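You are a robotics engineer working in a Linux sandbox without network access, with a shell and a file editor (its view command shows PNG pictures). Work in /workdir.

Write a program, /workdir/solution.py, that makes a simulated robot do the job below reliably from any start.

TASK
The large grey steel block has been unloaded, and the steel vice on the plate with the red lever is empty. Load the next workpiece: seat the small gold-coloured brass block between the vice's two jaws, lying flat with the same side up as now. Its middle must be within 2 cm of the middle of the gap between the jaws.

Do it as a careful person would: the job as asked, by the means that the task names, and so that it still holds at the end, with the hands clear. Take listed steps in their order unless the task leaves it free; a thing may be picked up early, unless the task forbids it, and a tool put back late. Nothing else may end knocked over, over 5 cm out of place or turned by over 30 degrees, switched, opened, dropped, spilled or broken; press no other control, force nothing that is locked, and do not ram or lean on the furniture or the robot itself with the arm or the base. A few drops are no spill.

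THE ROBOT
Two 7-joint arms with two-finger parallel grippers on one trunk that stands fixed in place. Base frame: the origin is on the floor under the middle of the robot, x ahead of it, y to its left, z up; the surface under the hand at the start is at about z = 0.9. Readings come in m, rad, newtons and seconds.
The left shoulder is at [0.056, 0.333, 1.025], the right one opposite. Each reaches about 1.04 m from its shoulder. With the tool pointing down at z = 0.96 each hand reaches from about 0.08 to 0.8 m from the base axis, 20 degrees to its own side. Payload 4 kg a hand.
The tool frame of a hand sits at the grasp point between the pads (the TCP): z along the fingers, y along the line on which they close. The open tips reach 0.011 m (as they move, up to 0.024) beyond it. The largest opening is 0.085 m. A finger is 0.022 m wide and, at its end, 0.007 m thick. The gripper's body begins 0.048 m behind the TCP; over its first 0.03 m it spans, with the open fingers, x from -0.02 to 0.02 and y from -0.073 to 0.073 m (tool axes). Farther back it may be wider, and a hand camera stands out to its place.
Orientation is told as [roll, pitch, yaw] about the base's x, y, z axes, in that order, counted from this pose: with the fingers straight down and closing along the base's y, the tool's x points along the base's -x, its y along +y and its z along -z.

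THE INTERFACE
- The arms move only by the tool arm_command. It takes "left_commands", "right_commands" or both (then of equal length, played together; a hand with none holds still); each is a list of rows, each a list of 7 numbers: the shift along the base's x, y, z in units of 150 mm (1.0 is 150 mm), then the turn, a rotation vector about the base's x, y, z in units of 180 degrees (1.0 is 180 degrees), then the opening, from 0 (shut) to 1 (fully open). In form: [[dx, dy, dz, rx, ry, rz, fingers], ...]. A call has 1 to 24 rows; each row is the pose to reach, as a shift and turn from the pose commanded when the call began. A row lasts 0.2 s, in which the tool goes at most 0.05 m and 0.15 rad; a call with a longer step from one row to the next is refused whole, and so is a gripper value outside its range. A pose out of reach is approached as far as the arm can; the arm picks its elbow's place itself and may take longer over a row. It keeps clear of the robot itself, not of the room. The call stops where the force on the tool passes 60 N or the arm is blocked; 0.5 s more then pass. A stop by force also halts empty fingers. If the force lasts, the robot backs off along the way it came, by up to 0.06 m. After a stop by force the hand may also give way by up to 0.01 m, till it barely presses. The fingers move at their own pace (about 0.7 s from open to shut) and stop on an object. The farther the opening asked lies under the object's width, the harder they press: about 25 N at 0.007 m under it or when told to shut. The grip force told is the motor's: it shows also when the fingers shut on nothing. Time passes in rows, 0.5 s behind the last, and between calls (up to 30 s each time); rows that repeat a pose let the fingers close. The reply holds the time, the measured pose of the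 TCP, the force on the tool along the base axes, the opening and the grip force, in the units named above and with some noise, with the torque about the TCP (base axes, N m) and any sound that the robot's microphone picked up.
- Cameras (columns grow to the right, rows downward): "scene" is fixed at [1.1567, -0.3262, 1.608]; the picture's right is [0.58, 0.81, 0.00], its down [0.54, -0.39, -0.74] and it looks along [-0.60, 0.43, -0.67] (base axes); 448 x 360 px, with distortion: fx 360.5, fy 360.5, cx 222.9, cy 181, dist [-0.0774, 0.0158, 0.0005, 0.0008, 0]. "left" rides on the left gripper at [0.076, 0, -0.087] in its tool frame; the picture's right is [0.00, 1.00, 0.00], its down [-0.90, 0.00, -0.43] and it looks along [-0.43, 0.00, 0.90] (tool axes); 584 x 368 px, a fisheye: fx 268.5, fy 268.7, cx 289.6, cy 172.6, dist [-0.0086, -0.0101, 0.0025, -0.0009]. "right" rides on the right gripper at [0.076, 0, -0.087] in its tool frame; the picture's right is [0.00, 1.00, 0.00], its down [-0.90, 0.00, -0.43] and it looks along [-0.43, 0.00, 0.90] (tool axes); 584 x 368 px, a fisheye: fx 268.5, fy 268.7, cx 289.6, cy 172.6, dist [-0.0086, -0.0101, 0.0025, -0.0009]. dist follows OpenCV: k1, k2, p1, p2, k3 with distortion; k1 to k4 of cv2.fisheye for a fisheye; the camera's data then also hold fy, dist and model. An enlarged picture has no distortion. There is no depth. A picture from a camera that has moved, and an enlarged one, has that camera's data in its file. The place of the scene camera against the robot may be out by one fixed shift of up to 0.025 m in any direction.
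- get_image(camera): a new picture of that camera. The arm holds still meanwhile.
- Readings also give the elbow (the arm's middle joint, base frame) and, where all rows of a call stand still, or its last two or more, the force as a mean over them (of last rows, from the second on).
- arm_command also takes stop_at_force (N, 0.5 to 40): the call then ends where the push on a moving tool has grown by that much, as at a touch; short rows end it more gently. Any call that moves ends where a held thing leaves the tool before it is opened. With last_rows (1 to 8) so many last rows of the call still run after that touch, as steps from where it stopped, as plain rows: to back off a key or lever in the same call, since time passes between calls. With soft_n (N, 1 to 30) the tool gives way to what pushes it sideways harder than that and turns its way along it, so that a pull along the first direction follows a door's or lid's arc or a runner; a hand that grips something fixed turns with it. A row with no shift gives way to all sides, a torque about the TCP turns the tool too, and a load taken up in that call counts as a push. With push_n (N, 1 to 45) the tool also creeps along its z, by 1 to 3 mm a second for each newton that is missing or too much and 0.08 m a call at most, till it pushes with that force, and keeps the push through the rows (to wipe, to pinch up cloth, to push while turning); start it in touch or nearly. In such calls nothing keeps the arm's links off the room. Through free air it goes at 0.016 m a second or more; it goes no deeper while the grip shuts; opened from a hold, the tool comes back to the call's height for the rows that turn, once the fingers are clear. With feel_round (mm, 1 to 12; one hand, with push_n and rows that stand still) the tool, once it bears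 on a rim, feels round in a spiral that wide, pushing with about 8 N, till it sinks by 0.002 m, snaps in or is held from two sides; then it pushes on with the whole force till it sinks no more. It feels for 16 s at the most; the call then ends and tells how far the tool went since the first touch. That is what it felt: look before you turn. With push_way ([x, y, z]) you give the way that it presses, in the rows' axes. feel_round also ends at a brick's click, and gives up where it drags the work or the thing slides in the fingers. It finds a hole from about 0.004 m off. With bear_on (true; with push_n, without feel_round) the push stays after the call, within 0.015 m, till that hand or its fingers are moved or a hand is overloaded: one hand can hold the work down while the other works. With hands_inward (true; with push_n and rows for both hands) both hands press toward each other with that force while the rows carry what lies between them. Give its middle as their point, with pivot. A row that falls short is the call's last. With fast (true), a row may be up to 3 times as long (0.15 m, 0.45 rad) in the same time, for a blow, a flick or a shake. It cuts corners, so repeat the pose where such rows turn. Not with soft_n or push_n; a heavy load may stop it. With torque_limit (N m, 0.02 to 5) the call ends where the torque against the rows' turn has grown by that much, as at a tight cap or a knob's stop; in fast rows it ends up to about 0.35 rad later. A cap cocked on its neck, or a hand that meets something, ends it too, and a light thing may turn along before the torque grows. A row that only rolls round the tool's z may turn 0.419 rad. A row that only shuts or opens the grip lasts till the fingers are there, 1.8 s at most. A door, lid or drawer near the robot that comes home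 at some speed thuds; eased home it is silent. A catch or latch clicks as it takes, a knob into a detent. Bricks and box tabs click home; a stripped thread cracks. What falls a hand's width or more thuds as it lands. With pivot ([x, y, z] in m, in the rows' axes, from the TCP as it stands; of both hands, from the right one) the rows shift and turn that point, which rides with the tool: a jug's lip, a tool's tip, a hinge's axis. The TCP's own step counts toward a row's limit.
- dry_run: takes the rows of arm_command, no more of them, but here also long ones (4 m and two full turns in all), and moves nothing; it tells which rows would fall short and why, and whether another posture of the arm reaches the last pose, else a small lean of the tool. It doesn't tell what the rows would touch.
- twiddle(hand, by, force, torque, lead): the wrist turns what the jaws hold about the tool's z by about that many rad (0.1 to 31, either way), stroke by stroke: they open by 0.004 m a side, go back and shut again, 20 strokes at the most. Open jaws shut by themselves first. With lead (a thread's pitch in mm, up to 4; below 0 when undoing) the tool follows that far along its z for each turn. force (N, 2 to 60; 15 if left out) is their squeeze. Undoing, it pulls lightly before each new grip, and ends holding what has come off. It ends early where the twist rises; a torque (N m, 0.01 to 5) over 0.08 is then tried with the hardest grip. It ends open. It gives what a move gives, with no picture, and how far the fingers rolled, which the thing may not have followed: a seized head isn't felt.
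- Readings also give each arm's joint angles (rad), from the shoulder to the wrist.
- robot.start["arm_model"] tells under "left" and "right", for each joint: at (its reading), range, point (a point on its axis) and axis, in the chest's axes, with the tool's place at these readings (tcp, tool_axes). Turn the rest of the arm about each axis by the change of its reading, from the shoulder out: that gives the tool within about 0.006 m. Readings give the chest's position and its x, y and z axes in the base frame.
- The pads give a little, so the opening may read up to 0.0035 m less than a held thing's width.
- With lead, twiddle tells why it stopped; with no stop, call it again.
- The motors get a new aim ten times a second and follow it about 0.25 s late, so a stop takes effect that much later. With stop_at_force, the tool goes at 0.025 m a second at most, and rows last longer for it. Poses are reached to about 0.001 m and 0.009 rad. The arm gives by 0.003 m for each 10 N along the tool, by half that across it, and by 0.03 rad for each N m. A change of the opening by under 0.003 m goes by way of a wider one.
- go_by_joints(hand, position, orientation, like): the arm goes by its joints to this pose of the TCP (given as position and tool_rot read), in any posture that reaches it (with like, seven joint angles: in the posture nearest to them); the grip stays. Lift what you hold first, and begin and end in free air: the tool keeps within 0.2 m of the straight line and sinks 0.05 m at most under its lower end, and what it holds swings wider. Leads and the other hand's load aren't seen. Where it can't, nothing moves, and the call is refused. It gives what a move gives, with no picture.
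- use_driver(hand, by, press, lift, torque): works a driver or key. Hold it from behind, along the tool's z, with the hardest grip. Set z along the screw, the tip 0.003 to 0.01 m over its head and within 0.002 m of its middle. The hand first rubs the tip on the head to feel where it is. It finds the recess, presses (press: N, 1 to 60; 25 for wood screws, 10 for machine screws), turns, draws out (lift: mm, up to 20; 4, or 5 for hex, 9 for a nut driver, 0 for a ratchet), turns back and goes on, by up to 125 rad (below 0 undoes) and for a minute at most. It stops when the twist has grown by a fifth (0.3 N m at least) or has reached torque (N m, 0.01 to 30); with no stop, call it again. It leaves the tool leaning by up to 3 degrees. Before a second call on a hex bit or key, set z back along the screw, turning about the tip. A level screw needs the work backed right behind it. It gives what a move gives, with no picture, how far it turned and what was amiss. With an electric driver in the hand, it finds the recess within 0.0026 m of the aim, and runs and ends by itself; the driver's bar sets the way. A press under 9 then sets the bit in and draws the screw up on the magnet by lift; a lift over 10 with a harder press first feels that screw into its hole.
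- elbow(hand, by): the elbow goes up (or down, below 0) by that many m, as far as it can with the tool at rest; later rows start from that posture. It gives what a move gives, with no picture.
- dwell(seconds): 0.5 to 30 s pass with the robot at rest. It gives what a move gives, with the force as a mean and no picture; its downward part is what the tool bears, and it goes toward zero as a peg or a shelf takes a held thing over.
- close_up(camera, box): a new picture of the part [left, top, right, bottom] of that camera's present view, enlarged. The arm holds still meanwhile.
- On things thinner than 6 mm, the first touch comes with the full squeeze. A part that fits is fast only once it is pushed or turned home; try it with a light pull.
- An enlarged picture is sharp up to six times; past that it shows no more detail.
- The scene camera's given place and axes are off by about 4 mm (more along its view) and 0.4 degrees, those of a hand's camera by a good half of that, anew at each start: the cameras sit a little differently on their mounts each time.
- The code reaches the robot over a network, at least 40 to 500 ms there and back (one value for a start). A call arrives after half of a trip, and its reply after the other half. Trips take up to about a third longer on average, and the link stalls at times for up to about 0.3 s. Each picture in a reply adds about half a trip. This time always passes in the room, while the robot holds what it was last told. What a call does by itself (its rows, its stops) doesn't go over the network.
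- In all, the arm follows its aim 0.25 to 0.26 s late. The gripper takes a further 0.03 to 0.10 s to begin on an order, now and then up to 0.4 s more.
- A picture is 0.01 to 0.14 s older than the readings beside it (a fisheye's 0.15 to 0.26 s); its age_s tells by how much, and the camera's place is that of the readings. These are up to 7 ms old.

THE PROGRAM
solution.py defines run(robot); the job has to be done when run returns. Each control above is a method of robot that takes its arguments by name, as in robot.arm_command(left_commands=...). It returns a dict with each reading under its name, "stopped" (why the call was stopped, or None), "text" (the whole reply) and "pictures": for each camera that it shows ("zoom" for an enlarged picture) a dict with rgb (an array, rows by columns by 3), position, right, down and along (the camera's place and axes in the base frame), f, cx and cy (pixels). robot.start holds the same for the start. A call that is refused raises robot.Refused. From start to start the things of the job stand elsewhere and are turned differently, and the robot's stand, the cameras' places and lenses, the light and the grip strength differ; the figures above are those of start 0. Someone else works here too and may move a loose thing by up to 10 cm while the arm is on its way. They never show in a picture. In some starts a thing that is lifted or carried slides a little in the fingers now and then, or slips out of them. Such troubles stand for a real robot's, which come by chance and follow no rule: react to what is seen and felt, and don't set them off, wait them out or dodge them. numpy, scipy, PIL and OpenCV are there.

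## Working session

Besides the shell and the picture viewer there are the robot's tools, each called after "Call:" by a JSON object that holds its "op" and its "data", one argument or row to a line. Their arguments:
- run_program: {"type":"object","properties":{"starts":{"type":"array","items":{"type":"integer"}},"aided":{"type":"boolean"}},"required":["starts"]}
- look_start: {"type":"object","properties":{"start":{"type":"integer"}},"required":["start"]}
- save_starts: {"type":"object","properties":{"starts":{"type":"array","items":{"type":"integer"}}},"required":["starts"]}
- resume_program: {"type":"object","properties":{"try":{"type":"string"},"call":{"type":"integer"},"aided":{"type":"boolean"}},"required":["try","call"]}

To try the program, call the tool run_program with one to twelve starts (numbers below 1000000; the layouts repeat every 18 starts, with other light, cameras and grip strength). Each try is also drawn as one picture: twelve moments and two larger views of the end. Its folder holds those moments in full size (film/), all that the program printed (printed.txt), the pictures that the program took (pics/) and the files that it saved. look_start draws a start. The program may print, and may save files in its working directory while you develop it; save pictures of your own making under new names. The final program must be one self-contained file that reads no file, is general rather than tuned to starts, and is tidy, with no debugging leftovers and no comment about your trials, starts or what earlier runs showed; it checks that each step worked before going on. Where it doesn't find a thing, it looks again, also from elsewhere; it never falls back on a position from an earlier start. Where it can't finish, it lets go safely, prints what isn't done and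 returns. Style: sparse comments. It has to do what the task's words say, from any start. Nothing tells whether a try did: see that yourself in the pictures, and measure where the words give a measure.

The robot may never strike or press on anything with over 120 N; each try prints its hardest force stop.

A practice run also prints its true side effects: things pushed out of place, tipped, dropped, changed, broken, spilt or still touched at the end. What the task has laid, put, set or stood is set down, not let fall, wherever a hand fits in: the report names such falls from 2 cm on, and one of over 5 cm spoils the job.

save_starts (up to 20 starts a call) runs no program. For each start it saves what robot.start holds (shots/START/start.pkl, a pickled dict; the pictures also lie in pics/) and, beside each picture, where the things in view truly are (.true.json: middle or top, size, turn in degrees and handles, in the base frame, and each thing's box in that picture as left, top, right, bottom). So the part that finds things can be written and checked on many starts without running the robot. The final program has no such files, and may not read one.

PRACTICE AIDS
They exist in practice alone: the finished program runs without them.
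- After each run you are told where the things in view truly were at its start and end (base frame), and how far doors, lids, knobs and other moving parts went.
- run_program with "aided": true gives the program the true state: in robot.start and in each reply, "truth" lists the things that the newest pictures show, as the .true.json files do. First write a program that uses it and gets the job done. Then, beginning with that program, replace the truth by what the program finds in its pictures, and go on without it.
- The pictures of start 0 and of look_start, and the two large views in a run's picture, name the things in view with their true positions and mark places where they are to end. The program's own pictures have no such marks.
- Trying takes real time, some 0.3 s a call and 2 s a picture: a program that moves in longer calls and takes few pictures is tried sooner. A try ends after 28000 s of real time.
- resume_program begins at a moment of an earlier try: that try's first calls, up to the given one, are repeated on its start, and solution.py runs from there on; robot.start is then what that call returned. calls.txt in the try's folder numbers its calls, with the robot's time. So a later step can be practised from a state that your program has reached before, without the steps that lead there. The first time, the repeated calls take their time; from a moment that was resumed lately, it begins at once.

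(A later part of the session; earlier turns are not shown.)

```bash
cd /workdir; ls; ls runs | tail -30; wc -l dev/final.py dev/wrap.py; cat dev/final.py
```

```text
dev
pics
runs
shots
solution.py
start0
002_start3
002_start7
003_start13
004_start13
004_start7
005_start16
006_start0
006_start1
007_start0
007_start1
008_start0
009_start0
010_start0
010_start1
010_start13
010_start8
011_start20
011_start21
011_start22
011_start23
011_start24
011_start25
011_start27
011_start28
011_start29
011_start30
011_start32
011_start33
012_start19
012_start22
  837 dev/final.py
   62 dev/wrap.py
  899 total
"""Seats the brass block on the ledges of the vice's two jaws.

A pose of the hand is [x, y, z, azimuth, tilt]: the fingers close level, and lean from straight down
toward the azimuth. A place of a thing is [x, y, z, yaw, pitch, roll].
"""
import itertools
from collections import namedtuple

import cv2
import numpy as np
from scipy.optimize import minimize
from scipy.spatial.transform import Rotation

UP = np.array([0.0, 0.0, 1.0])
BENCH = 0.9
LEDGE = BENCH + 0.112
BRASS = np.array([0.060, 0.050, 0.030])
STEEL = np.array([0.178, 0.065, 0.166])

OPEN = 0.085
SPARE = 0.024
HOVER = 0.06
CARRY = 0.018
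GLIDE = 0.0065
NOSE_UP = np.radians(1.5)
SKEW = np.radians(1.8)  # Turned this little, a block that fits between the teeth bears on both ledges.

CELL = 0.003
GRID = np.pad(np.moveaxis(np.mgrid[0.1:1.25:CELL, -0.7:0.7:CELL], 0, -1), ((0, 0), (0, 0), (0, 1)))

Fit = namedtuple('Fit', 'score place')
Box = namedtuple('Box', 'x y yaw length width top')
Plan = namedtuple('Plan', 'cost pick put width')
NOTHING = Fit(0.0, None)


class Unfinished(Exception):
    pass


# Geometry

def mm(*values):
    return np.array(values) / 1000


def wrap(angle):
    return (angle + np.pi) % (2 * np.pi) - np.pi


def heading(angle):
    angle = np.asarray(angle, float)
    return np.stack([np.cos(angle), np.sin(angle), np.zeros_like(angle)], -1)


def frame(places):
    return Rotation.from_euler('ZYX', np.asarray(places)[..., 3:]).as_matrix()


def placed(points, place):
    return place[:3] + points @ frame(place).T


def tool_axes(azimuth, tilt):
    ahead, tilt = heading(azimuth), np.asarray(tilt, float)[..., None]
    z = np.sin(tilt) * ahead - np.cos(tilt) * UP
    x = np.cos(tilt) * ahead + np.sin(tilt) * UP
    return np.stack([x, np.cross(z, x), z], -1)


def raised(pose, by):
    return pose + [0, 0, by, 0, 0]


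def line(start, end, turn=(0.0, 1.0), count=12):
    share = np.linspace(0, 1, count)[:, None]
    turned = np.clip((share - turn[0]) / (turn[1] - turn[0]), 0, 1)
    return start + (end - start) * np.hstack([share] * 3 + [turned] * 2)


def ramp(value, good, bad):
    return np.maximum(0.0, (value - good) / (bad - good)) ** 2


def every_yaw(point, count, span=2 * np.pi):
    return np.array([[*point, yaw, 0, 0] for yaw in np.linspace(0, span, count, endpoint=False)])


def best_of(fits):
    return max(fits, key=lambda fit: fit.score, default=NOTHING)


# Shapes of the things

class Shape:
    """Points along a thing's edges, with the normals of the two faces that meet there."""

    def __init__(self, edges, spacing):
        rows = []
        for start, end, *faces in np.array(edges, float):
            length = np.linalg.norm(end - start)
            count = max(2, round(length / spacing))
            rows += [[start + (end - start) * (k + 0.5) / count, (end - start) / length, *faces] for k in range(count)]
        rows = np.array(rows)
        self.points, self.tangents, self.faces = rows[:, 0], rows[:, 1], rows[:, 2:]


def box_edges(size, centre=(0, 0, 0), top_only=False):
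    edges = []
    for along, first, second in np.eye(3)[[[0, 1, 2], [1, 0, 2], [2, 0, 1]]]:
        for one, two in itertools.product((first, -first), (second, -second)):
            middle = centre + (one + two) * size / 2
            if two[2] > 0 or not top_only:
                edges.append([middle - along * size / 2, middle + along * size / 2, one, two])
    return edges


def gap_edges():
    """The ledges, the far jaw's face and the slot in the bed, as seen over the near jaw."""
    half = [(mm(28.4, 0, 0), mm(28.4, 62.5, 0)), (mm(-28.4, 24, 0), mm(-28.4, 55, 0)),
            (mm(28.4, 24, -27), mm(28.4, 60, -27)), (mm(-10, 21.5, -27), mm(25, 21.5, -27)),
            (mm(28.4, 62.5, -1), mm(28.4, 62.5, -26)), (mm(28.4, 62.5, -2), mm(28.4, 62.5, -25))]
    return [[start * side, end * side, UP, UP] for start, end in half for side in ([1, 1, 1], [1, -1, 1])]


def gripper_outline(gap):
    half = gap / 2
    sections = [(0.012, (half, half + 0.008), 0.016), (0.013, (half, half + 0.024), -0.028),
                (0.02, (0.012, half / 2 + 0.054), -0.06), (0.02, (half / 2 + 0.054,), -0.085)]
    finger = np.array([[side * x, y, z] for x, ys, z in sections for y in ys for side in (1, -1)])
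    body = np.array(list(itertools.product((0.012, -0.03), (0.03, -0.03), (-0.048, -0.085))))
    return [finger, finger * [1, -1, 1], body]


# The vice's frame has its origin midway between the ledges, with x across the gap.
LEVER = mm(-41, -170, -88)
VICE_HULL = [(mm(0, 0, 3), 0.10, 0.125), (mm(0, 0, -20), 0.18, 0.125),
             (mm(13, 20, -82), 0.18, 0.21), (mm(-20, -140, -55), 0.08, 0.14)]
VICE_EDGES = Shape(box_edges(mm(15, 125, 27), mm(35.9, 0, -13.5)) + box_edges(mm(15, 125, 27), mm(-35.9, 0, -13.5))
                   + box_edges(mm(140, 125, 50), mm(0, 0, -52)) + box_edges(mm(174, 206, 20), mm(13, 20, -92))
                   + box_edges(mm(57, 43, 0), mm(0, 0, -27), top_only=True), 0.014)
GAP_EDGES = Shape(gap_edges(), 0.004)
STEEL_EDGES = Shape(box_edges(STEEL), 0.02)
BRASS_EDGES = Shape(box_edges(BRASS), 0.006)
BRASS_RIM = Shape(box_edges(mm(60, 49.5, 30), mm(-0.5, 0, 0), top_only=True), 0.004)
BRASS_FACE = np.moveaxis(np.mgrid[-0.4:0.4:7j, -0.4:0.4:7j, 0.5:0.5:1j][..., 0], 0, -1) * BRASS


# Seeing

class View:
    def __init__(self, picture, shift=0.0):
        self.picture = picture
        self.origin = np.array(picture['position'], float) + shift
        self.axes = np.array([picture[key] for key in ('right', 'down', 'along')], float)
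        rgb = picture['rgb'].astype(np.float32)
        lit = rgb[(rgb.min(2) > 25) & (rgb.max(2) < 240)]
        self.rgb = rgb / np.median(lit / lit.mean(1, keepdims=True), axis=0)
        self.glare = cv2.blur(rgb[..., 1], (3, 3)) > max(215, rgb[..., 1].max() - 10)
        self.clear = np.pad(np.ones(np.subtract(rgb.shape[:2], 4), np.float32), 2)
        if picture.get('model') == 'fisheye':
            rows, columns = np.indices(self.clear.shape)
            self.clear[np.hypot(columns - picture['cx'], rows - picture['cy']) > 1.02 * picture['f']] = 0
        self.slopes = {}

    def project(self, points):
        picture = self.picture
        x, y, z = np.moveaxis((points - self.origin) @ self.axes.T, -1, 0)
        k = picture.get('dist')
        if picture.get('model') == 'fisheye':
            radius = np.hypot(x, y) + 1e-9
            angle = np.minimum(np.arctan2(radius, z), 1.5)
            scale = angle * np.polyval([*k[::-1], 1], angle ** 2) / radius
        else:
            scale = 1 / np.maximum(z, 1e-3)
            if k is not None:
                scale = scale * np.polyval([k[4], k[1], k[0], 1], np.minimum((x ** 2 + y ** 2) * scale ** 2, 1))
        return np.stack([picture['cx'] + picture['f'] * scale * x,
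                         picture['cy'] + picture.get('fy', picture['f']) * scale * y], -1).astype(np.float32)

    def sample(self, image, points):
        return cv2.remap(image.astype(np.float32), self.project(points), None, cv2.INTER_LINEAR)

    def hide(self, points):
        cv2.fillConvexPoly(self.clear, cv2.convexHull(self.project(points).astype(np.int32)), 0)

    def slope(self, blur):
        """Gradients of brightness and of yellowness, as a share of the brightness round about."""
        if blur not in self.slopes:
            grey = self.rgb.mean(2)
            image = cv2.GaussianBlur(np.dstack([grey, self.rgb[..., 0] - self.rgb[..., 2]]), (0, 0), blur)
            scale = blur / 8 / (cv2.GaussianBlur(grey, (0, 0), 4 + 2 * blur) + 30)
            self.slopes[blur] = np.dstack([cv2.Sobel(image, -1, 1, 0), cv2.Sobel(image, -1, 0, 1)]) * scale[..., None]
        return self.slopes[blur]

    def match(self, shape, places, blur):
        """How well the shape's visible edges lie on the picture's, from 0 to 1, for each place."""
        axes = frame(places).transpose(0, 2, 1)
        points = shape.points @ axes + places[:, None, :3]
        pixels = self.project(points)
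        way = self.project(points + 0.001 * shape.tangents @ axes) - pixels
        x, y = np.split(way / (np.linalg.norm(way, axis=-1, keepdims=True) + 1e-9), 2, -1)
        dx, dy = np.split(cv2.remap(self.slope(blur), pixels, None, cv2.INTER_CUBIC), 2, -1)
        edge = np.maximum(0, np.linalg.norm(dx * y - dy * x, axis=-1) - np.linalg.norm(dx * x + dy * y, axis=-1))
        eye = np.einsum('mij,mj->mi', axes, self.origin - places[:, :3])
        facing = np.einsum('mj,nfj->mnf', eye, shape.faces) - np.einsum('nj,nfj->nf', shape.points, shape.faces)
        seen = (facing.max(-1) > 0) * cv2.remap(self.clear, pixels, None, cv2.INTER_LINEAR)
        return (seen * edge / (edge + 0.06)).sum(1) / np.maximum(seen.sum(1), 0.4 * len(shape.points))

    def shortlist(self, shape, places, blur, count):
        scores = [self.match(shape, part, blur) for part in np.array_split(places, len(places) // 2000 + 1)]
        return places[np.argsort(-np.concatenate(scores))[:count]]

    def fit(self, shape, places, spread, coarse):
        """Searches round the given places and polishes on ever sharper pictures; coarse is the first blur, in m."""
        places, free = np.atleast_2d(places), np.diag(spread)[np.nonzero(spread)]
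        free[:, :3] = free[:, :3] @ frame(places[0] * [1, 1, 1, 1, 0, 0]).T
        pixels = coarse * self.picture['f'] / np.linalg.norm(places[:, :3].mean(0) - self.origin)
        blurs = sorted({max(1.0, round(2 * share * pixels) / 2) for share in (1, 0.4, 0.13)}, reverse=True)
        scatter = np.random.default_rng(0).normal(size=(2000 // len(places), len(free))) @ free
        tries = np.vstack([places, *(places[:, None] + scatter)])
        steps = 0.02 * np.vstack([np.zeros(len(free)), np.eye(len(free)), -np.eye(len(free))])

        def loss(move, place, blur):
            scores = -100 * self.match(shape, place + (move + steps) @ free, blur)
            return scores[0], np.subtract(*np.split(scores[1:], 2)) / 0.04

        def polish(place, blur):
            result = minimize(loss, steps[0], args=(place, blur), method='L-BFGS-B', jac=True,
                              bounds=[(-2, 2)] * len(free), options={'maxfun': 40})
            return Fit(-result.fun / 100, place + result.x @ free)

        fits = []
        for blur in blurs:
            starts = [fit.place for fit in fits] + list(self.shortlist(shape, tries, blur, 2))
            fits = [polish(place, blur) for place in starts]
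        return best_of(fits)

    def patches(self, mask, height):
        """Middles and areas of a mask's patches, taken to lie at that height."""
        plan = (self.sample(mask * self.clear, GRID + height * UP) > 0.5).astype(np.uint8)
        _, _, stats, middles = cv2.connectedComponentsWithStats(cv2.dilate(plan, np.ones((3, 3))))
        return [(GRID[0, 0] + [row * CELL, column * CELL, height], area * CELL ** 2)
                for (column, row), area in zip(middles[1:], stats[1:, cv2.CC_STAT_AREA])]

    def gold(self):
        red, green, blue = cv2.split(cv2.GaussianBlur(self.rgb, (0, 0), 0.8))
        return (red - blue > 0.17 * red + 6) & (green - blue > 0.55 * (red - blue)) & (green < 1.08 * red)

    def red(self):
        red, green, blue = cv2.split(self.rgb)
        return (red > 1.6 * np.maximum(green, blue) + 12) & (green - blue < 0.25 * (red - blue))


def fit_brass(view, shape, places, spread, coarse):
    fit = view.fit(shape, places, spread, coarse)
    face = placed(BRASS_FACE, fit.place)
    golden = view.sample((view.gold() | view.glare) * view.clear, face).sum()
    return Fit(fit.score * golden / max(view.sample(view.clear, face).sum(), 15), fit.place)


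def find_brass(view):
    return best_of(fit_brass(view, BRASS_EDGES, every_yaw(middle - 0.01 * UP, 12, np.pi),
                             [0.008, 0.008, 0.002, 0.12, 0, 0], 0.003)
                   for middle, area in view.patches(view.gold(), BENCH + 0.025) if 0.0006 < area < 0.012)


def find_vice(view):
    fits = []
    for middle, area in view.patches(view.red(), LEDGE + LEVER[2]):
        if 0.0003 < area < 0.0028:
            places = every_yaw(middle, 90)
            places[:, :3] -= frame(places) @ LEVER
            fits.append(view.fit(VICE_EDGES, places, [0.008, 0.008, 0.003, 0.04, 0, 0], 0.005))
    return best_of(fits)


def find_steel(views):
    fits = []
    for view in views:
        spots = GRID[::5, ::5].reshape(-1, 3) + (BENCH + STEEL[2] / 2) * UP
        spots = spots[view.sample(view.clear, spots[:, None])[:, 0] > 0]
        places = every_yaw(np.zeros(3), 15, np.pi)[:, None] + np.pad(spots, ((0, 0), (0, 3)))
        for part in np.split(view.shortlist(STEEL_EDGES, places.reshape(-1, 6), 4.0, 32), 8):
            place = view.fit(STEEL_EDGES, part, [0.005, 0.005, 0.002, 0.08, 0, 0], 0.004).place
            fits.append(Fit(min(other.match(STEEL_EDGES, place[None], 2.0)[0] for other in views), place))
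    return best_of(fits)


def room_on_bench(views):
    """For each cell of the grid, how far it is to the nearest thing: the bare bench shows no edges."""
    taken = np.zeros(GRID.shape[:2], bool)
    for view in views:
        edges = np.linalg.norm(view.slope(1.0), axis=2) * cv2.erode(view.clear, np.ones((21, 21)))
        taken |= view.sample(edges, GRID + (BENCH + 0.01) * UP) > 0.07
    return CELL * cv2.distanceTransform((~taken).astype(np.uint8), cv2.DIST_L2, 5)


# Moving

class Arm:
    def __init__(self, robot, side):
        self.robot, self.side = robot, side
        self.sign = 1 if side == 'left' else -1
        model = robot.start['arm_model'][side]
        shoulder, elbow, wrist = np.array(model['point'])[[1, 3, 5]]
        self.shoulder = shoulder + robot.start['chest position']
        self.upper, self.fore, self.hand = np.linalg.norm(
            [elbow - shoulder, wrist - elbow, model['tcp'] - wrist], axis=1)
        self.gap = OPEN
        self.read(robot.start)
        self.camera = View(robot.start['pictures'][side])
        self.camera.origin = (self.camera.origin - self.position) @ self.axes
        self.camera.axes = self.camera.axes @ self.axes
        self.camera_shift = np.zeros(3)

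    def read(self, reply):
        side = self.side
        self.position = np.array(reply[side + '_position'])
        self.axes = Rotation.from_euler('xyz', reply[side + '_tool_rot']).as_matrix() * [-1, 1, -1]
        self.elbow = np.array(reply[side + '_elbow'])
        self.width = reply[side + '_grip_width']
        azimuth = self.unwound(self.position, np.arctan2(self.axes[0, 1], -self.axes[1, 1]))
        self.pose = np.array([*self.position, azimuth, np.arctan2(self.axes[2, 0], -self.axes[2, 2])])
< truncated lines 365-547 >
...e(-0.16, 0.09, 0.04), (-0.25, 0, 0.25, 0.5)):
            point = placed(np.array([-across, aside * self.arm.sign, 0]), self.vice)
            yaw = self.vice[3] + turn * self.arm.sign
            spots.append((self.loading(point, yaw).cost, point, yaw))
        return spots

    def plan(self, block):
        """Loads the block from where it lies, or else moves it to a spot from which it can be loaded."""
        direct = self.loading(block, block[3])
        if direct.cost < 0.7:
            return direct
        spots, options = self.staging_spots(), []
        for quarter, lean in itertools.product(range(4), np.radians([0, 12, 24, 36, 48])):
            width, turn = BRASS[1 - quarter % 2], quarter * np.pi / 2
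            pick = self.grasp(block, block[3] + turn, lean)
            first = self.grasp_cost(pick, width)[0]
            for half in (0, np.pi):
                puts = [self.grasp(point, yaw + half + turn, lean) for _, point, yaw in spots]
                for (later, _, _), put, second in zip(spots, puts, self.grasp_cost(puts, width)):
                    total = first + second + later + 0.03 * abs(put[3] - pick[3]) + 0.1 * abs(lean - 0.4)
                    options.append((total, Plan(max(first, second, later), pick, put, width)))
        plans = [(direct.cost - 0.2, direct)]
        for total, plan in sorted(options, key=lambda option: option[0])[:40]:
            way = self.route(raised(plan.pick, CARRY), raised(plan.put, CARRY), plan.width, loaded=True)[0]
            plans.append((total + max(0.0, way - plan.cost), plan._replace(cost=max(plan.cost, way))))
        return min(plans, key=lambda option: option[0])[1]


# The job

class Job:
    def __init__(self, robot):
        self.robot = robot
        self.arm = Arm(robot, 'left')
        self.planner = Planner(self.arm)
        self.offset = self.level = None

    def do(self):
        block = self.survey()
        self.measure_vice()
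        for _ in range(16):
            if block is None:
                block = self.search()
            if self.seated(block):
                return self.leave_vice()
            block = self.reseat(block) if block[2] > BENCH + 0.06 else self.fetch(block)
        raise Unfinished('it did not stay seated in any attempt')

    def travel(self, pose, gap=OPEN):
        arm = self.arm
        self.leave_vice()
        arm.gap = min(OPEN, gap)
        for _ in range(2):
            if arm.follow(self.planner.route(arm.pose, pose, gap)[1]):
                return
            arm.rise(0.06)
            arm.tuck_elbow()
        raise Unfinished('the way of the arm is blocked')

    def over_vice(self):
        if self.planner.vice is None:
            return False
        across, aside, _ = (self.arm.position - self.planner.vice[:3]) @ frame(self.planner.vice)
        return across > -0.14 and abs(aside) < 0.06 and LEDGE < self.arm.position[2] < LEDGE + 0.075

    def leave_vice(self):
        if self.over_vice():
            self.arm.follow([raised(self.arm.pose, 0.02), self.planner.at_vice(-0.17, 0.06)])

    def scene(self):
        return View(self.robot.get_image(camera='scene')['pictures']['scene'])

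    def overviews(self):
        """Looks over the bench from high up: the middle from near to far, then the sides."""
        for x, y, azimuth, tilt in ((0.36, 0.1, 0, 0.15), (0.5, 0.04, 0, 0.3), (0.63, 0.04, 0, 0.85),
                                    (0.6, 0.25, 0.4, 0.7), (0.55, -0.12, -0.7, 0.7)):
            self.travel(np.array([x, y, 1.22, azimuth, tilt]))
            yield self.arm.look()

    def survey(self):
        arm, planner = self.arm, self.planner
        if not (Arm(self.robot, 'right').park() and arm.rise(max(0.0, 1.2 - arm.position[2]))
                and arm.swing_to(np.array([0.36, 0.1, 1.22, 0, 0.15]))):
            raise Unfinished('the arms did not get to their first poses')
        overviews = self.overviews()
        views = list(itertools.islice(overviews, 3))
        scene = self.scene()

        steel = find_steel(views[:2])
        if steel.score > 0.3:
            planner.boxes.append(Box(*steel.place[[0, 1, 3]], *STEEL[:2], BENCH + STEEL[2]))

        vices = (find_vice(view) for view in itertools.chain(views[::-1], [scene], overviews))
        vice = next((fit for fit in vices if fit.score > 0.33), NOTHING)
        if vice.place is None:
            raise Unfinished('the vice with the red lever was not found')
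        planner.set_vice(vice.place)

        brass = best_of(map(find_brass, views))
        if brass.score < 0.42:
            brass = find_brass(scene)
        block = brass.place if brass.score > 0.42 else None
        if block is not None:
            for view in views:
                view.hide(placed(1.3 * BRASS_EDGES.points, block))
        planner.room = room_on_bench(views)
        return block

    def measure_vice(self):
        """Measures the gap with the hand turned as it will be for loading, so that the camera's errors cancel."""
        arm, planner = self.arm, self.planner
        for across, lift in ((-0.10, 0.06), (-0.07, 0.08), (-0.13, 0.09)):
            self.travel(planner.at_vice(across, lift))
            if self.sight_gap([0.009, 0.009, 0.005, 0.03, 0, 0], 0.003):
                break
        else:
            raise Unfinished('the empty gap between the jaws was not seen')
        for across, lift in ((-0.01, 0.016), (-0.04, 0.028)):
            if arm.follow([planner.at_vice(across, lift)], step=0.02) and self.sight_gap([0.002] * 3 + [0.01, 0, 0], 0.001):
                return
        raise Unfinished('the gap between the jaws could not be measured')

    def sight_gap(self, spread, coarse):
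        arm, vice = self.arm, self.planner.vice
        fit = arm.zoom(placed(GAP_EDGES.points, vice), 25).fit(GAP_EDGES, vice, spread, coarse)
        if fit.score < 0.55 or abs(fit.place[2] - LEDGE) > 0.015:
            return False
        # The known height of the ledges tells how far the camera sits off along its view.
        along = arm.axes @ arm.camera.axes[2]
        shift = along * (LEDGE - fit.place[2]) / along[2]
        arm.camera_shift += shift @ arm.axes
        self.planner.vice = fit.place + [*shift, 0, 0, 0]
        return True

    def spot(self):
        fit = find_brass(self.arm.look())
        return fit.place if fit.score > 0.42 else None

    def spot_near(self, point):
        """Looks from where the hand is, then from other sides: a lamp's glare can hide the block."""
        block = self.spot()
        for pose in self.planner.lookouts(point):
            if block is None:
                self.travel(pose)
                block = self.spot()
        return block

    def search(self):
        for view in self.overviews():
            for fit in map(find_brass, (view, self.scene())):
                if fit.score > 0.42:
                    return fit.place
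        raise Unfinished('the brass block was not found lying flat on the bench')

    def fetch(self, block):
        """Picks the block off the bench and takes it on. Returns its place afterwards, if that was seen."""
        arm, planner = self.arm, self.planner
        cost, pick, put, width = planner.plan(block)
        if cost > 3:
            raise Unfinished('there is no room for the hand at the brass block')
        self.travel(raised(pick, HOVER), width + SPARE)
        seen = self.spot_near(block[:3])
        if seen is None:
            return None
        turn = wrap(2 * (seen[3] - block[3])) / 2
        if np.linalg.norm(seen[:2] - block[:2]) > 0.012 or abs(turn) > 0.12:
            return seen
        pick = planner.grasp(seen, pick[3] + turn, pick[4])
        if np.linalg.norm(arm.position - pick[:3] - HOVER * UP) > 0.025:
            self.travel(raised(pick, HOVER), width + SPARE)
        if self.take(pick, width):
            if put is None:
                return self.load(seen)
            if arm.follow([raised(pick, CARRY)], step=0.015):
                arm.follow(planner.route(arm.pose, raised(put, CARRY), width, loaded=True)[1], step=0.025)
        return self.put_down()

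    def take(self, pick, width):
        arm = self.arm
        if not (arm.follow([raised(pick, 0.035)]) and arm.follow([pick], step=0.005, stop_at_force=6)):
            return False
        arm.grip(0)
        return abs(arm.width - width) < 0.005

    def let_go(self):
        """Sets a held block on the bench under the hand, opens the fingers and lifts them clear."""
        arm = self.arm
        if arm.holding():
            self.leave_vice()
            drop = arm.position[2] - self.planner.grasp(arm.position, *arm.pose[3:])[2]
            if drop > 0.045:
                arm.follow([raised(arm.pose, 0.04 - drop)], step=0.025)
                drop = 0.04
            arm.follow([raised(arm.pose, -drop - 0.008)], step=0.002, stop_at_force=5)
        arm.grip(arm.width + SPARE if arm.holding() else OPEN)
        if arm.position[2] < LEDGE:
            arm.rise(HOVER)

    def put_down(self):
        self.let_go()
        return self.spot_near(np.array([*self.arm.position[:2], BENCH + BRASS[2] / 2]))

    def held(self):
        arm = self.arm
        return np.array([*(arm.position + arm.axes @ self.offset), arm.pose[3], self.level - arm.pose[4], 0])

    def hold(self, block):
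        self.offset = (block[:3] - self.arm.position) @ self.arm.axes
        self.level = self.arm.pose[4] + block[4]

    def sight_hold(self):
        """Measures how the block sits in the fingers; false if it is gone or has slid too far to be seated."""
        arm, planner = self.arm, self.planner
        if not arm.holding():
            return False
        view = arm.zoom(placed(BRASS_RIM.points, self.held()), 30)
        fit = fit_brass(view, BRASS_RIM, self.held(), [0.005, 0.002, 0.012, 0.008, 0.12, 0], 0.002)
        if fit.score < 0.5:
            return False
        self.hold(fit.place)
        slid = np.linalg.norm(self.seating(0, 0)[:3] - planner.at_vice(0, 0)[:3])
        return slid < 0.013 and abs(self.level - planner.tilt) < 0.17

    def seating(self, across, lift, nose_up=0.0):
        """The pose that brings the held block to that place over the ledges."""
        vice = self.planner.vice
        azimuth, tilt = vice[3] + SKEW, self.level + nose_up
        middle = placed(np.array([across, 0, lift + BRASS[2] / 2]), vice)
        return np.array([*(middle - tool_axes(azimuth, tilt) @ self.offset), azimuth, tilt])

    def off_seat(self, block):
        vice = self.planner.vice
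        return (block[:3] - vice[:3]) @ frame(vice) - BRASS[2] / 2 * UP

    def seated(self, block):
        across, aside, lift = self.off_seat(block)
        return np.hypot(across, aside) < 0.012 and abs(lift) < 0.003 and np.hypot(*block[4:]) < 0.045

    def load(self, block):
        arm = self.arm
        self.hold(block)
        if (self.sight_hold() and arm.follow([raised(arm.pose, CARRY)], step=0.015)
                and arm.follow([self.planner.gate(), self.seating(-0.16, 0.012, NOSE_UP)], step=0.025)):
            return self.seat()
        return self.put_down()

    def seat(self):
        arm = self.arm
        aims = [0.0, 0.0012, -0.0012, 0.0]
        for _ in range(10):
            if not self.sight_hold():
                break
            if abs(self.off_seat(self.held())[0]) > 0.004:
                self.glide()
            elif self.lower(aims[0]):
                _, _, lift = self.off_seat(self.held())
                if abs(self.held()[4]) < 0.035 and (abs(lift) < 0.0015 or len(aims) == 1):
                    arm.grip(arm.width + SPARE)
                    return self.inspect_vice(self.held())
                aims = aims[1:] or aims
                arm.follow([self.seating(aims[0], GLIDE)], step=0.005)
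        if arm.holding() or not self.over_vice():
            return self.put_down()
        return self.inspect_vice(self.held())

    def glide(self):
        """Comes in just over the near jaw: at full reach the arm sags under the block, and the jaw then bears it."""
        arm = self.arm
        across = self.off_seat(self.held())[0]
        arm.tuck_elbow()
        if not arm.follow([self.seating(across, 0.012, NOSE_UP), self.seating(max(across, -0.11), 0.009, NOSE_UP)], step=0.02):
            return
        way = [self.seating(max(across, -0.08), GLIDE, NOSE_UP), self.seating(0, GLIDE, NOSE_UP)]
        if not arm.follow(way, step=0.005, stop_at_force=7) and arm.holding():
            across = self.off_seat(self.held())[0]
            if abs(across) > 0.004:
                arm.follow([self.seating(across - 0.025, 0.015, NOSE_UP)], step=0.01)

    def lower(self, aim):
        """Centres the block just over the ledges and lowers it till it touches."""
        arm = self.arm
        for _ in range(5):
            goal = self.seating(aim, 0.002)
            goal[2] = min(goal[2], arm.position[2])
            across = self.off_seat(self.held())[0]
            if abs(across - aim) < 0.0004 and abs(goal - arm.pose)[2] < 0.0015 and abs(goal - arm.pose)[3:].max() < 0.008:
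                break
            if not arm.follow([goal], step=0.005):
                return False
        arm.follow([raised(arm.pose, -0.018)], step=0.0012, stop_at_force=6)
        return self.sight_hold()

    def inspect_vice(self, guess):
        """Draws the open hand back and measures how the block lies there."""
        arm = self.arm
        arm.gap = max(arm.gap, BRASS[1] + SPARE)
        arm.follow([raised(arm.pose, 0.015)], step=0.015)
        for across, lift in ((-0.03, 0.04), (-0.07, 0.07)):
            arm.follow([self.planner.at_vice(across + min(0, self.off_seat(guess)[0]), lift)], step=0.02)
            view = arm.zoom(placed(BRASS_EDGES.points, guess), 50)
            fit = fit_brass(view, BRASS_RIM, guess, [0.006, 0.003, 0.006, 0.03, 0.25, 0.02], 0.002)
            if fit.score > 0.5:
                return fit.place
        return self.spot_near(self.planner.gate()[:3])

    def reseat(self, block):
        """Takes hold of a block that lies askew on the vice."""
        arm, planner = self.arm, self.planner
        across, aside, lift = self.off_seat(block)
        pick = planner.grasp(block, block[3], planner.tilt, LEDGE + max(lift, -0.006))
        arm.gap = BRASS[1] + SPARE
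        if self.take(pick, BRASS[1]):
            self.hold(block)
            arm.follow([raised(arm.pose, 0.008 + 0.03 * abs(block[4]))], step=0.005)
            return self.seat()
        arm.grip(OPEN)
        return self.inspect_vice(block)


def run(robot):
    job = Job(robot)
    try:
        job.do()
        print('The brass block is seated between the jaws.')
    except (Unfinished, robot.Refused) as reason:
        print(f'Not done: the brass block is not seated in the vice ({reason}).')
        try:
            job.let_go()
            job.leave_vice()
        except robot.Refused:
            print('The hand could not be moved clear.')
```

```bash
cd /workdir; cat dev/wrap.py; cat runs/012_start19/log.txt | cut -c1-260 | head -150
```

```text
# ---- development wrapper (never part of the final file) ----
import pickle, time, functools
np.set_printoptions(precision=4, suppress=True, linewidth=220)
LOG = open('log.txt', 'w'); REC = []; TR = {}; JOB = []; DEPTH = [0]
def log(*a): print('  ' * DEPTH[0] + ' '.join(str(x) for x in a), file=LOG, flush=True)
class Spy:
    def __init__(self, robot):
        self.r = robot; self.start = robot.start; self.Refused = robot.Refused; self.n = 0
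        for t in robot.start.get('truth', []): TR[t['name']] = t
    def __getattr__(self, name):
        def call(**k):
            self.n += 1
            r = getattr(self.r, name)(**k)
            for t in r.get('truth', []) or []: TR[t['name']] = t
            if name in ('get_image', 'close_up'):
                cam = 'zoom' if name == 'close_up' else k['camera']; a = JOB[0].arm
                REC.append((f'{self.n}_{cam}', r['pictures'][cam], dict(TR), [t['name'] for t in r.get('truth', [])],
                            dict(pose=a.pose.copy(), axes=a.axes.copy(), width=a.width, shift=a.axes @ a.camera_shift, where=list(STACK))))
                b = TR.get('brass blank')
                log(f'#{self.n} PIC', cam, *((b['centre'], b['yaw'], b['tilt']) if b else ()))
            else:
                s = 'right' if 'right_commands' in k else 'left'
                log(f'#{self.n} t={r["t"]}', name[:3], len(k.get(s + '_commands', [])), np.array(r[s + '_position']), np.array(r[s + '_tool_rot']), 'q', np.array(r[s + '_joint angles']), 'F', r[s + '_contact_force'], 'w', r[s + '_grip_width'], (r['stopped'] or '')[:90])
                for l in r['text'].split('\n'):
                    if any(w in l for w in ('leant', 'short', 'heard', 'sound', 'thud')): log('TEXT', l); print('TEXT', self.n, l[:120])
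                if r['stopped'] and 'as much as was asked' not in r['stopped']: print('STOP', self.n, STACK[-1:], r['stopped'][:90])
            return r
        return call
STACK = []
def traced(f, name):
    @functools.wraps(f)
    def g(*a, **k):
        log('>', name, *[x for x in a if isinstance(x, (np.ndarray, float, int)) and np.size(x) <= 6]); DEPTH[0] += 1; STACK.append(name)
        try: r = f(*a, **k)
        finally: DEPTH[0] -= 1; STACK.pop()
        extra = ''
        if name in ('sight_hold', 'lower', 'glide') and a[0].offset is not None: extra = f'off {a[0].off_seat(a[0].held()) * 1000} pitch {np.degrees(a[0].held()[4]):.2f} level {np.degrees(a[0].level):.1f}'
        if name == 'sight_gap': extra = f'{a[0].planner.vice} shift {a[0].arm.camera_shift} tilt {np.degrees(a[0].planner.tilt):.0f}'
        if name == 'inspect_vice' and r is not None: extra = f'off {a[0].off_seat(r) * 1000} ang {np.degrees(r[3:])}'; print('INSPECT', np.round(a[0].off_seat(r) * 1000, 2), np.degrees(r[3:]).round(1))
        log('<', name, r, extra)
        return r
    return g
for _n, _f in list(vars(Job).items()):
    if _n in ('survey', 'measure_vice', 'sight_gap', 'spot', 'search', 'fetch', 'take', 'put_down', 'sight_hold', 'load', 'seat', 'glide', 'lower', 'inspect_vice', 'reseat', 'let_go', 'travel', 'upright'):
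        setattr(Job, _n, traced(_f, _n))
Planner.plan = traced(Planner.plan, 'plan')
def quiet(f, name):
    def g(*a, **k):
        r = f(*a, **k); log('=', name, round(r.score, 2), r.place); return r
    return g
for _n in ('fit_brass', 'find_vice', 'find_steel'): globals()[_n] = quiet(globals()[_n], _n)
_init = Job.__init__
def _new(self, robot): _init(self, robot); JOB.append(self)
Job.__init__ = _new
_run = run
def run(robot):
    try: _run(Spy(robot))
    finally:
        pickle.dump(REC, open('rec.pkl', 'wb'))
        if JOB: np.save('room.npy', JOB[0].planner.room.astype(np.float16))
> survey
  #1 t=4.2 arm 18 [ 0.2807 -0.5404  1.2405] [ 0.003  0.004 -1.182] q [-0.597  0.017  0.178  1.215 -0.009  1.913  2.733] F [-0.3, 0.8, 0.0] w 0.0852 
  #2 t=5.1 arm 1 [0.3237 0.1913 1.2295] [0. 0. 0.] q [ 0.508 -0.005  0.028  1.274  0.     1.873  2.663] F [0.2, 0.1, 0.5] w 0.0853 
  #3 t=15.5 go_ 0 [0.36   0.1008 1.2199] [-0.002  0.15   3.142] q [ 1.014  0.087  0.326  1.222  0.07   1.721 -0.675] F [1.2, -0.1, -0.1] w 0.0853 
  > travel [0.36 0.1  1.22 0.   0.15]
    #4 t=16.7 arm 3 [0.3599 0.0991 1.22  ] [-0.002  0.15   3.142] q [ 1.016  0.091  0.325  1.22   0.068  1.723 -0.679] F [-0.2, -0.4, -0.3] w 0.0853 
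  < travel None 
  #5 PIC left [0.574, 0.086, 0.915] 48.0 0
  > travel [0.5  0.04 1.22 0.   0.3 ]
    #6 t=19.4 arm 9 [0.4998 0.0394 1.2199] [0.005 0.302 3.142] q [ 0.901  0.379  0.394  0.887  0.009  1.641 -0.548] F [0.3, -0.5, -0.1] w 0.0853 
  < travel None 
  #7 PIC left [0.574, 0.086, 0.915] 48.0 0
  > travel [0.63 0.04 1.22 0.   0.85]
    #8 t=22.1 arm 9 [0.6307 0.0409 1.2209] [-0.005  0.848  3.136] q [ 1.03   0.328  0.49   1.264  0.387  0.897 -0.75 ] F [-1.1, 0.4, 0.0] w 0.0853 
  < travel None 
  #9 PIC left [0.574, 0.086, 0.915] 48.0 0
  #10 PIC scene [0.574, 0.086, 0.915] 48.0 0
  = find_steel 0.51 [0.38   0.3003 0.9829 1.5802 0.     0.    ]
  = find_vice 0.42 [ 0.9542 -0.0033  1.0124  5.9647  0.      0.    ]
  = fit_brass 0.19 [0.5793 0.0782 0.9149 2.4358 0.     0.    ]
  = fit_brass 0.12 [ 0.5874 -0.3692  0.9173  1.3636  0.      0.    ]
  = fit_brass 0.67 [0.5781 0.0845 0.9151 0.8517 0.     0.    ]
  = fit_brass 0.02 [ 0.5898 -0.3906  0.914   1.5829  0.      0.    ]
  = fit_brass 0.61 [0.5742 0.0831 0.9176 0.8057 0.     0.    ]
  = fit_brass 0.08 [0.9168 0.0254 0.9143 1.5701 0.     0.    ]
  = fit_brass 0.11 [ 1.0415 -0.016   0.9139  2.9522  0.      0.    ]
< survey [0.5781 0.0845 0.9151 0.8517 0.     0.    ] 
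> measure_vice
  > travel [ 0.8558  0.029   1.0936 -0.2871  1.1519]
    #11 t=33.2 arm 12 [0.8555 0.0292 1.0921] [0.007 1.152 2.86 ] q [ 0.49   0.726  0.182  1.248  0.316  0.031 -0.454] F [0.4, 0.7, 0.1] w 0.0853 
  < travel None 
  > sight_gap 0.003
    #12 PIC zoom [0.574, 0.086, 0.915] 48.0 0
  < sight_gap True [ 0.9508 -0.0045  1.012   5.9564  0.      0.    ] shift [-0.0016 -0.      0.0033] tilt 66
  #13 t=36.3 arm 9 [ 0.9365 -0.0012  1.0501] [0.007 1.152 2.859] q [ 0.417  0.988  0.073  0.841  0.312  0.176 -0.403] F [0.4, -0.9, 0.0] w 0.0853 
  > sight_gap 0.001
    #14 PIC zoom [0.574, 0.086, 0.915] 48.0 0
  < sight_gap True [ 0.951  -0.0046  1.012   5.9559  0.      0.    ] shift [-0.0022 -0.      0.0047] tilt 66
< measure_vice None 
> fetch [0.5781 0.0845 0.9151 0.8517 0.     0.    ]
  > plan [0.5781 0.0845 0.9151 0.8517 0.     0.    ]
  < plan Plan(cost=np.float64(0.9940602694567118), pick=array([ 0.5774,  0.085 ,  0.9258, -0.7191,  0.2094]), put=array([ 0.6066,  0.0709,  0.9258, -1.3981,  0.2094]), width=np.float64(0.06)) 
  > travel [ 0.5774  0.085   0.9858 -0.7191  0.2094] 0.08399999999999999
    #15 t=40.2 arm 10 [0.7874 0.0513 1.093 ] [-0.01   1.157  2.835] q [ 0.602  0.578  0.316  1.548  0.269 -0.122 -0.435] F [0.0, 0.4, 0.5] w 0.0853 
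    #16 t=43.5 arm 13 [0.5775 0.085  0.9863] [0.    0.204 2.424] q [ 0.129  0.583 -0.48   1.34   0.246  1.079  0.108] F [-0.7, 0.5, 0.3] w 0.0853 
  < travel None 
  > spot
    #17 PIC left [0.586, 0.141, 0.915] 46.0 0
    = fit_brass 0.67 [0.5838 0.1382 0.9115 0.8104 0.     0.    ]
  < spot [0.5838 0.1382 0.9115 0.8104 0.     0.    ] 
< fetch [0.5838 0.1382 0.9115 0.8104 0.     0.    ] 
> fetch [0.5838 0.1382 0.9115 0.8104 0.     0.    ]
  > plan [0.5838 0.1382 0.9115 0.8104 0.     0.    ]
  < plan Plan(cost=np.float64(0.9940602694567118), pick=array([ 0.5832,  0.1387,  0.9258, -0.7604,  0.2094]), put=array([ 0.6066,  0.0709,  0.9258, -1.3981,  0.2094]), width=np.float64(0.06)) 
  > travel [ 0.5832  0.1387  0.9858 -0.7604  0.2094] 0.08399999999999999
    #18 t=46.8 arm 6 [0.5839 0.1389 0.986 ] [0.007 0.211 2.38 ] q [-0.012  0.56  -0.51   1.391  0.209  1.058  0.272] F [0.2, 0.4, 0.6] w 0.0853 
  < travel None 
  > spot
    #19 PIC left [0.586, 0.141, 0.915] 46.0 0
    = fit_brass 0.69 [0.5844 0.1381 0.9122 0.8131 0.     0.    ]
  < spot [0.5844 0.1381 0.9122 0.8131 0.     0.    ] 
  > take [ 0.5838  0.1387  0.9258 -0.7577  0.2094] 0.06
    #20 t=48.6 arm 3 [0.5828 0.139  0.9615] [-0.007  0.209  2.385] q [ 0.003  0.574 -0.49   1.447  0.232  0.984  0.246] F [-0.4, -0.5, 1.1] w 0.0853 
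    #21 t=51.6 arm 12 [0.5851 0.1383 0.9248] [0.002 0.206 2.379] q [ 0.007  0.623 -0.476  1.492  0.246  0.901  0.248] F [0.4, -0.1, 0.6] w 0.0853 
    #22 t=53.4 arm 1 [0.5846 0.138  0.9259] [0.    0.206 2.379] q [ 0.009  0.62  -0.476  1.494  0.248  0.901  0.246] F [1.4, 0.1, -0.4] w 0.0601 
  < take True 
  #23 t=55.2 arm 6 [0.5838 0.1397 0.943 ] [0.005 0.209 2.386] q [-0.002  0.597 -0.485  1.475  0.23   0.939  0.253] F [0.0, -0.1, -6.6] w 0.0601 
  #24 t=58.3 arm 12 [0.6061 0.0703 0.9444] [-0.002  0.211  1.749] q [ 0.03   0.798 -0.679  1.176  0.332  1.168  0.771] F [-0.1, -0.3, -8.0] w 0.0601 
  > put_down
    > let_go
      #25 t=61.6 arm 18 [0.6069 0.07   0.9255] [0.    0.21  1.749] q [ 0.031  0.817 -0.668  1.203  0.34   1.126  0.77 ] F [-0.4, 0.4, -5.1] w 0.0601 stopped in row 14 (left hand): the force on the tool changed by as much as was asked; the 
      #26 t=62.8 arm 1 [0.6069 0.07   0.9257] [0.    0.21  1.749] q [ 0.031  0.817 -0.668  1.201  0.34   1.126  0.77 ] F [0.2, -0.5, 0.2] w 0.0848 
      #27 t=64.1 arm 3 [0.6055 0.0715 0.9856] [0.    0.21  1.749] q [ 0.038  0.763 -0.682  1.096  0.307  1.274  0.785] F [-0.9, 0.2, -0.6] w 0.0844 
    < let_go None 
    > spot
      #28 PIC left [0.607, 0.072, 0.915] 10.0 0
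      = fit_brass 0.68 [0.6036 0.0699 0.9117 0.181  0.     0.    ]
    < spot [0.6036 0.0699 0.9117 0.181  0.     0.    ] 
  < put_down [0.6036 0.0699 0.9117 0.181  0.     0.    ] 
< fetch [0.6036 0.0699 0.9117 0.181  0.     0.    ] 
> fetch [0.6036 0.0699 0.9117 0.181  0.     0.    ]
  > plan [0.6036 0.0699 0.9117 0.181  0.     0.    ]
  < plan Plan(cost=np.float64(0.9940602694567118), pick=array([0.6001, 0.0692, 0.9216, 0.181 , 1.1519]), put=None, width=np.float64(0.05)) 
  > travel [0.6001 0.0692 0.9816 0.181  1.1519] 0.07400000000000001
    #29 t=70.5 arm 20 [0.6008 0.0677 0.9821] [-0.007  1.157 -2.967] q [ 1.651  1.025  1.328  1.995 -0.62   0.002 -0.511] F [0.0, -0.8, -0.5] w 0.0749 
  < travel None 
  > spot
    #30 PIC left [0.607, 0.072, 0.915] 10.0 0
    = fit_brass 0.65 [0.6098 0.0681 0.9144 0.1743 0.     0.    ]
    = fit_brass 0.19 [1.0503 0.0006 0.9164 1.5136 0.     0.    ]
  < spot [0.6098 0.0681 0.9144 0.1743 0.     0.    ] 
  > take [0.6062 0.0675 0.9216 0.1743 1.1519] 0.05
    #31 t=72.7 arm 3 [0.6061 0.068  0.9568] [ 0.     1.149 -2.969] q [ 1.606  1.037  1.248  2.004 -0.628 -0.065 -0.524] F [0.6, 0.0, 0.4] w 0.0749 
    #32 t=75.7 arm 12 [0.6065 0.0678 0.9222] [ 0.     1.149 -2.969] q [ 1.571  1.089  1.173  2.012 -0.654 -0.133 -0.557] F [0.5, -0.6, 0.5] w 0.0749 
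    #33 t=77.4 arm 1 [0.6068 0.0685 0.9223] [-0.005  1.15  -2.971] q [ 1.573  1.094  1.178  2.011 -0.658 -0.126 -0.559] F [2.1, 2.2, 2.9] w 0.05 
  < take True 
  > load [0.6098 0.0681 0.9144 0.1743 0.     0.    ]
    > sight_hold
      #34 PIC zoom [0.609, 0.069, 0.915] 10.0 0
      = fit_brass 0.73 [0.6122 0.0657 0.9146 0.1872 0.0002 0.    ]
    < sight_hold True off [-343.3681  -42.4316 -112.3853] pitch 0.01 level 65.9
    #35 t=79.9 arm 6 [0.6059 0.0667 0.9391] [-0.002  1.146 -2.969] q [ 1.592  1.068  1.215  2.005 -0.646 -0.091 -0.541] F [-0.1, -0.3, -8.4] w 0.05 
    #36 t=84.9 arm 21 [0.7966 0.0493 0.952 ] [ 0.004  1.161 -2.688] q [ 1.183  1.407  1.473  1.122 -0.513  0.641 -0.984] F [0.6, -0.4, -7.1] w 0.05 
    #37 t=87.9 arm 21 [0.7937 0.0494 0.9567] [-0.002  1.157 -2.305] q [ 0.77   1.478  1.698  0.042 -0.536  1.607 -1.478] F [-1.3, -0.9, -8.4] w 0.05 
    TEXT left hand out of reach, approached as far as the arm can: row 7 (row 7: joint 4 at its end (1 is at the shoulder); short by 0.002 m and 0.105 rad)
> let_go
  #39 t=92.4 arm 15 [0.7948 0.0497 0.9369] [ 0.014  1.157 -2.292] q [ 0.819  1.511  1.696  0.161 -0.532  1.534 -1.475] F [0.9, 0.7, -8.0] w 0.05 
  #40 t=95.3 arm 15 [0.7939 0.0486 0.9229] [-0.003  1.154 -2.307] q [ 0.817  1.529  1.684  0.154 -0.527  1.532 -1.487] F [-1.4, 0.0, -3.7] w 0.05 stopped in row 11 (left hand): the force on the tool changed by as much as was asked; the 
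  #41 t=97.1 arm 1 [0.7933 0.0495 0.9217] [-0.004  1.155 -2.309] q [ 0.833  1.532  1.684  0.19  -0.525  1.513 -1.478] F [0.6, 0.5, 0.4] w 0.0746 
  #42 t=98.5 arm 3 [0.7918 0.0505 0.9838] [-0.005  1.154 -2.309] q [ 0.771  1.442  1.693  0.042 -0.531  1.621 -1.443] F [0.0, 0.5, 0.4] w 0.0746 
< let_go None 
```

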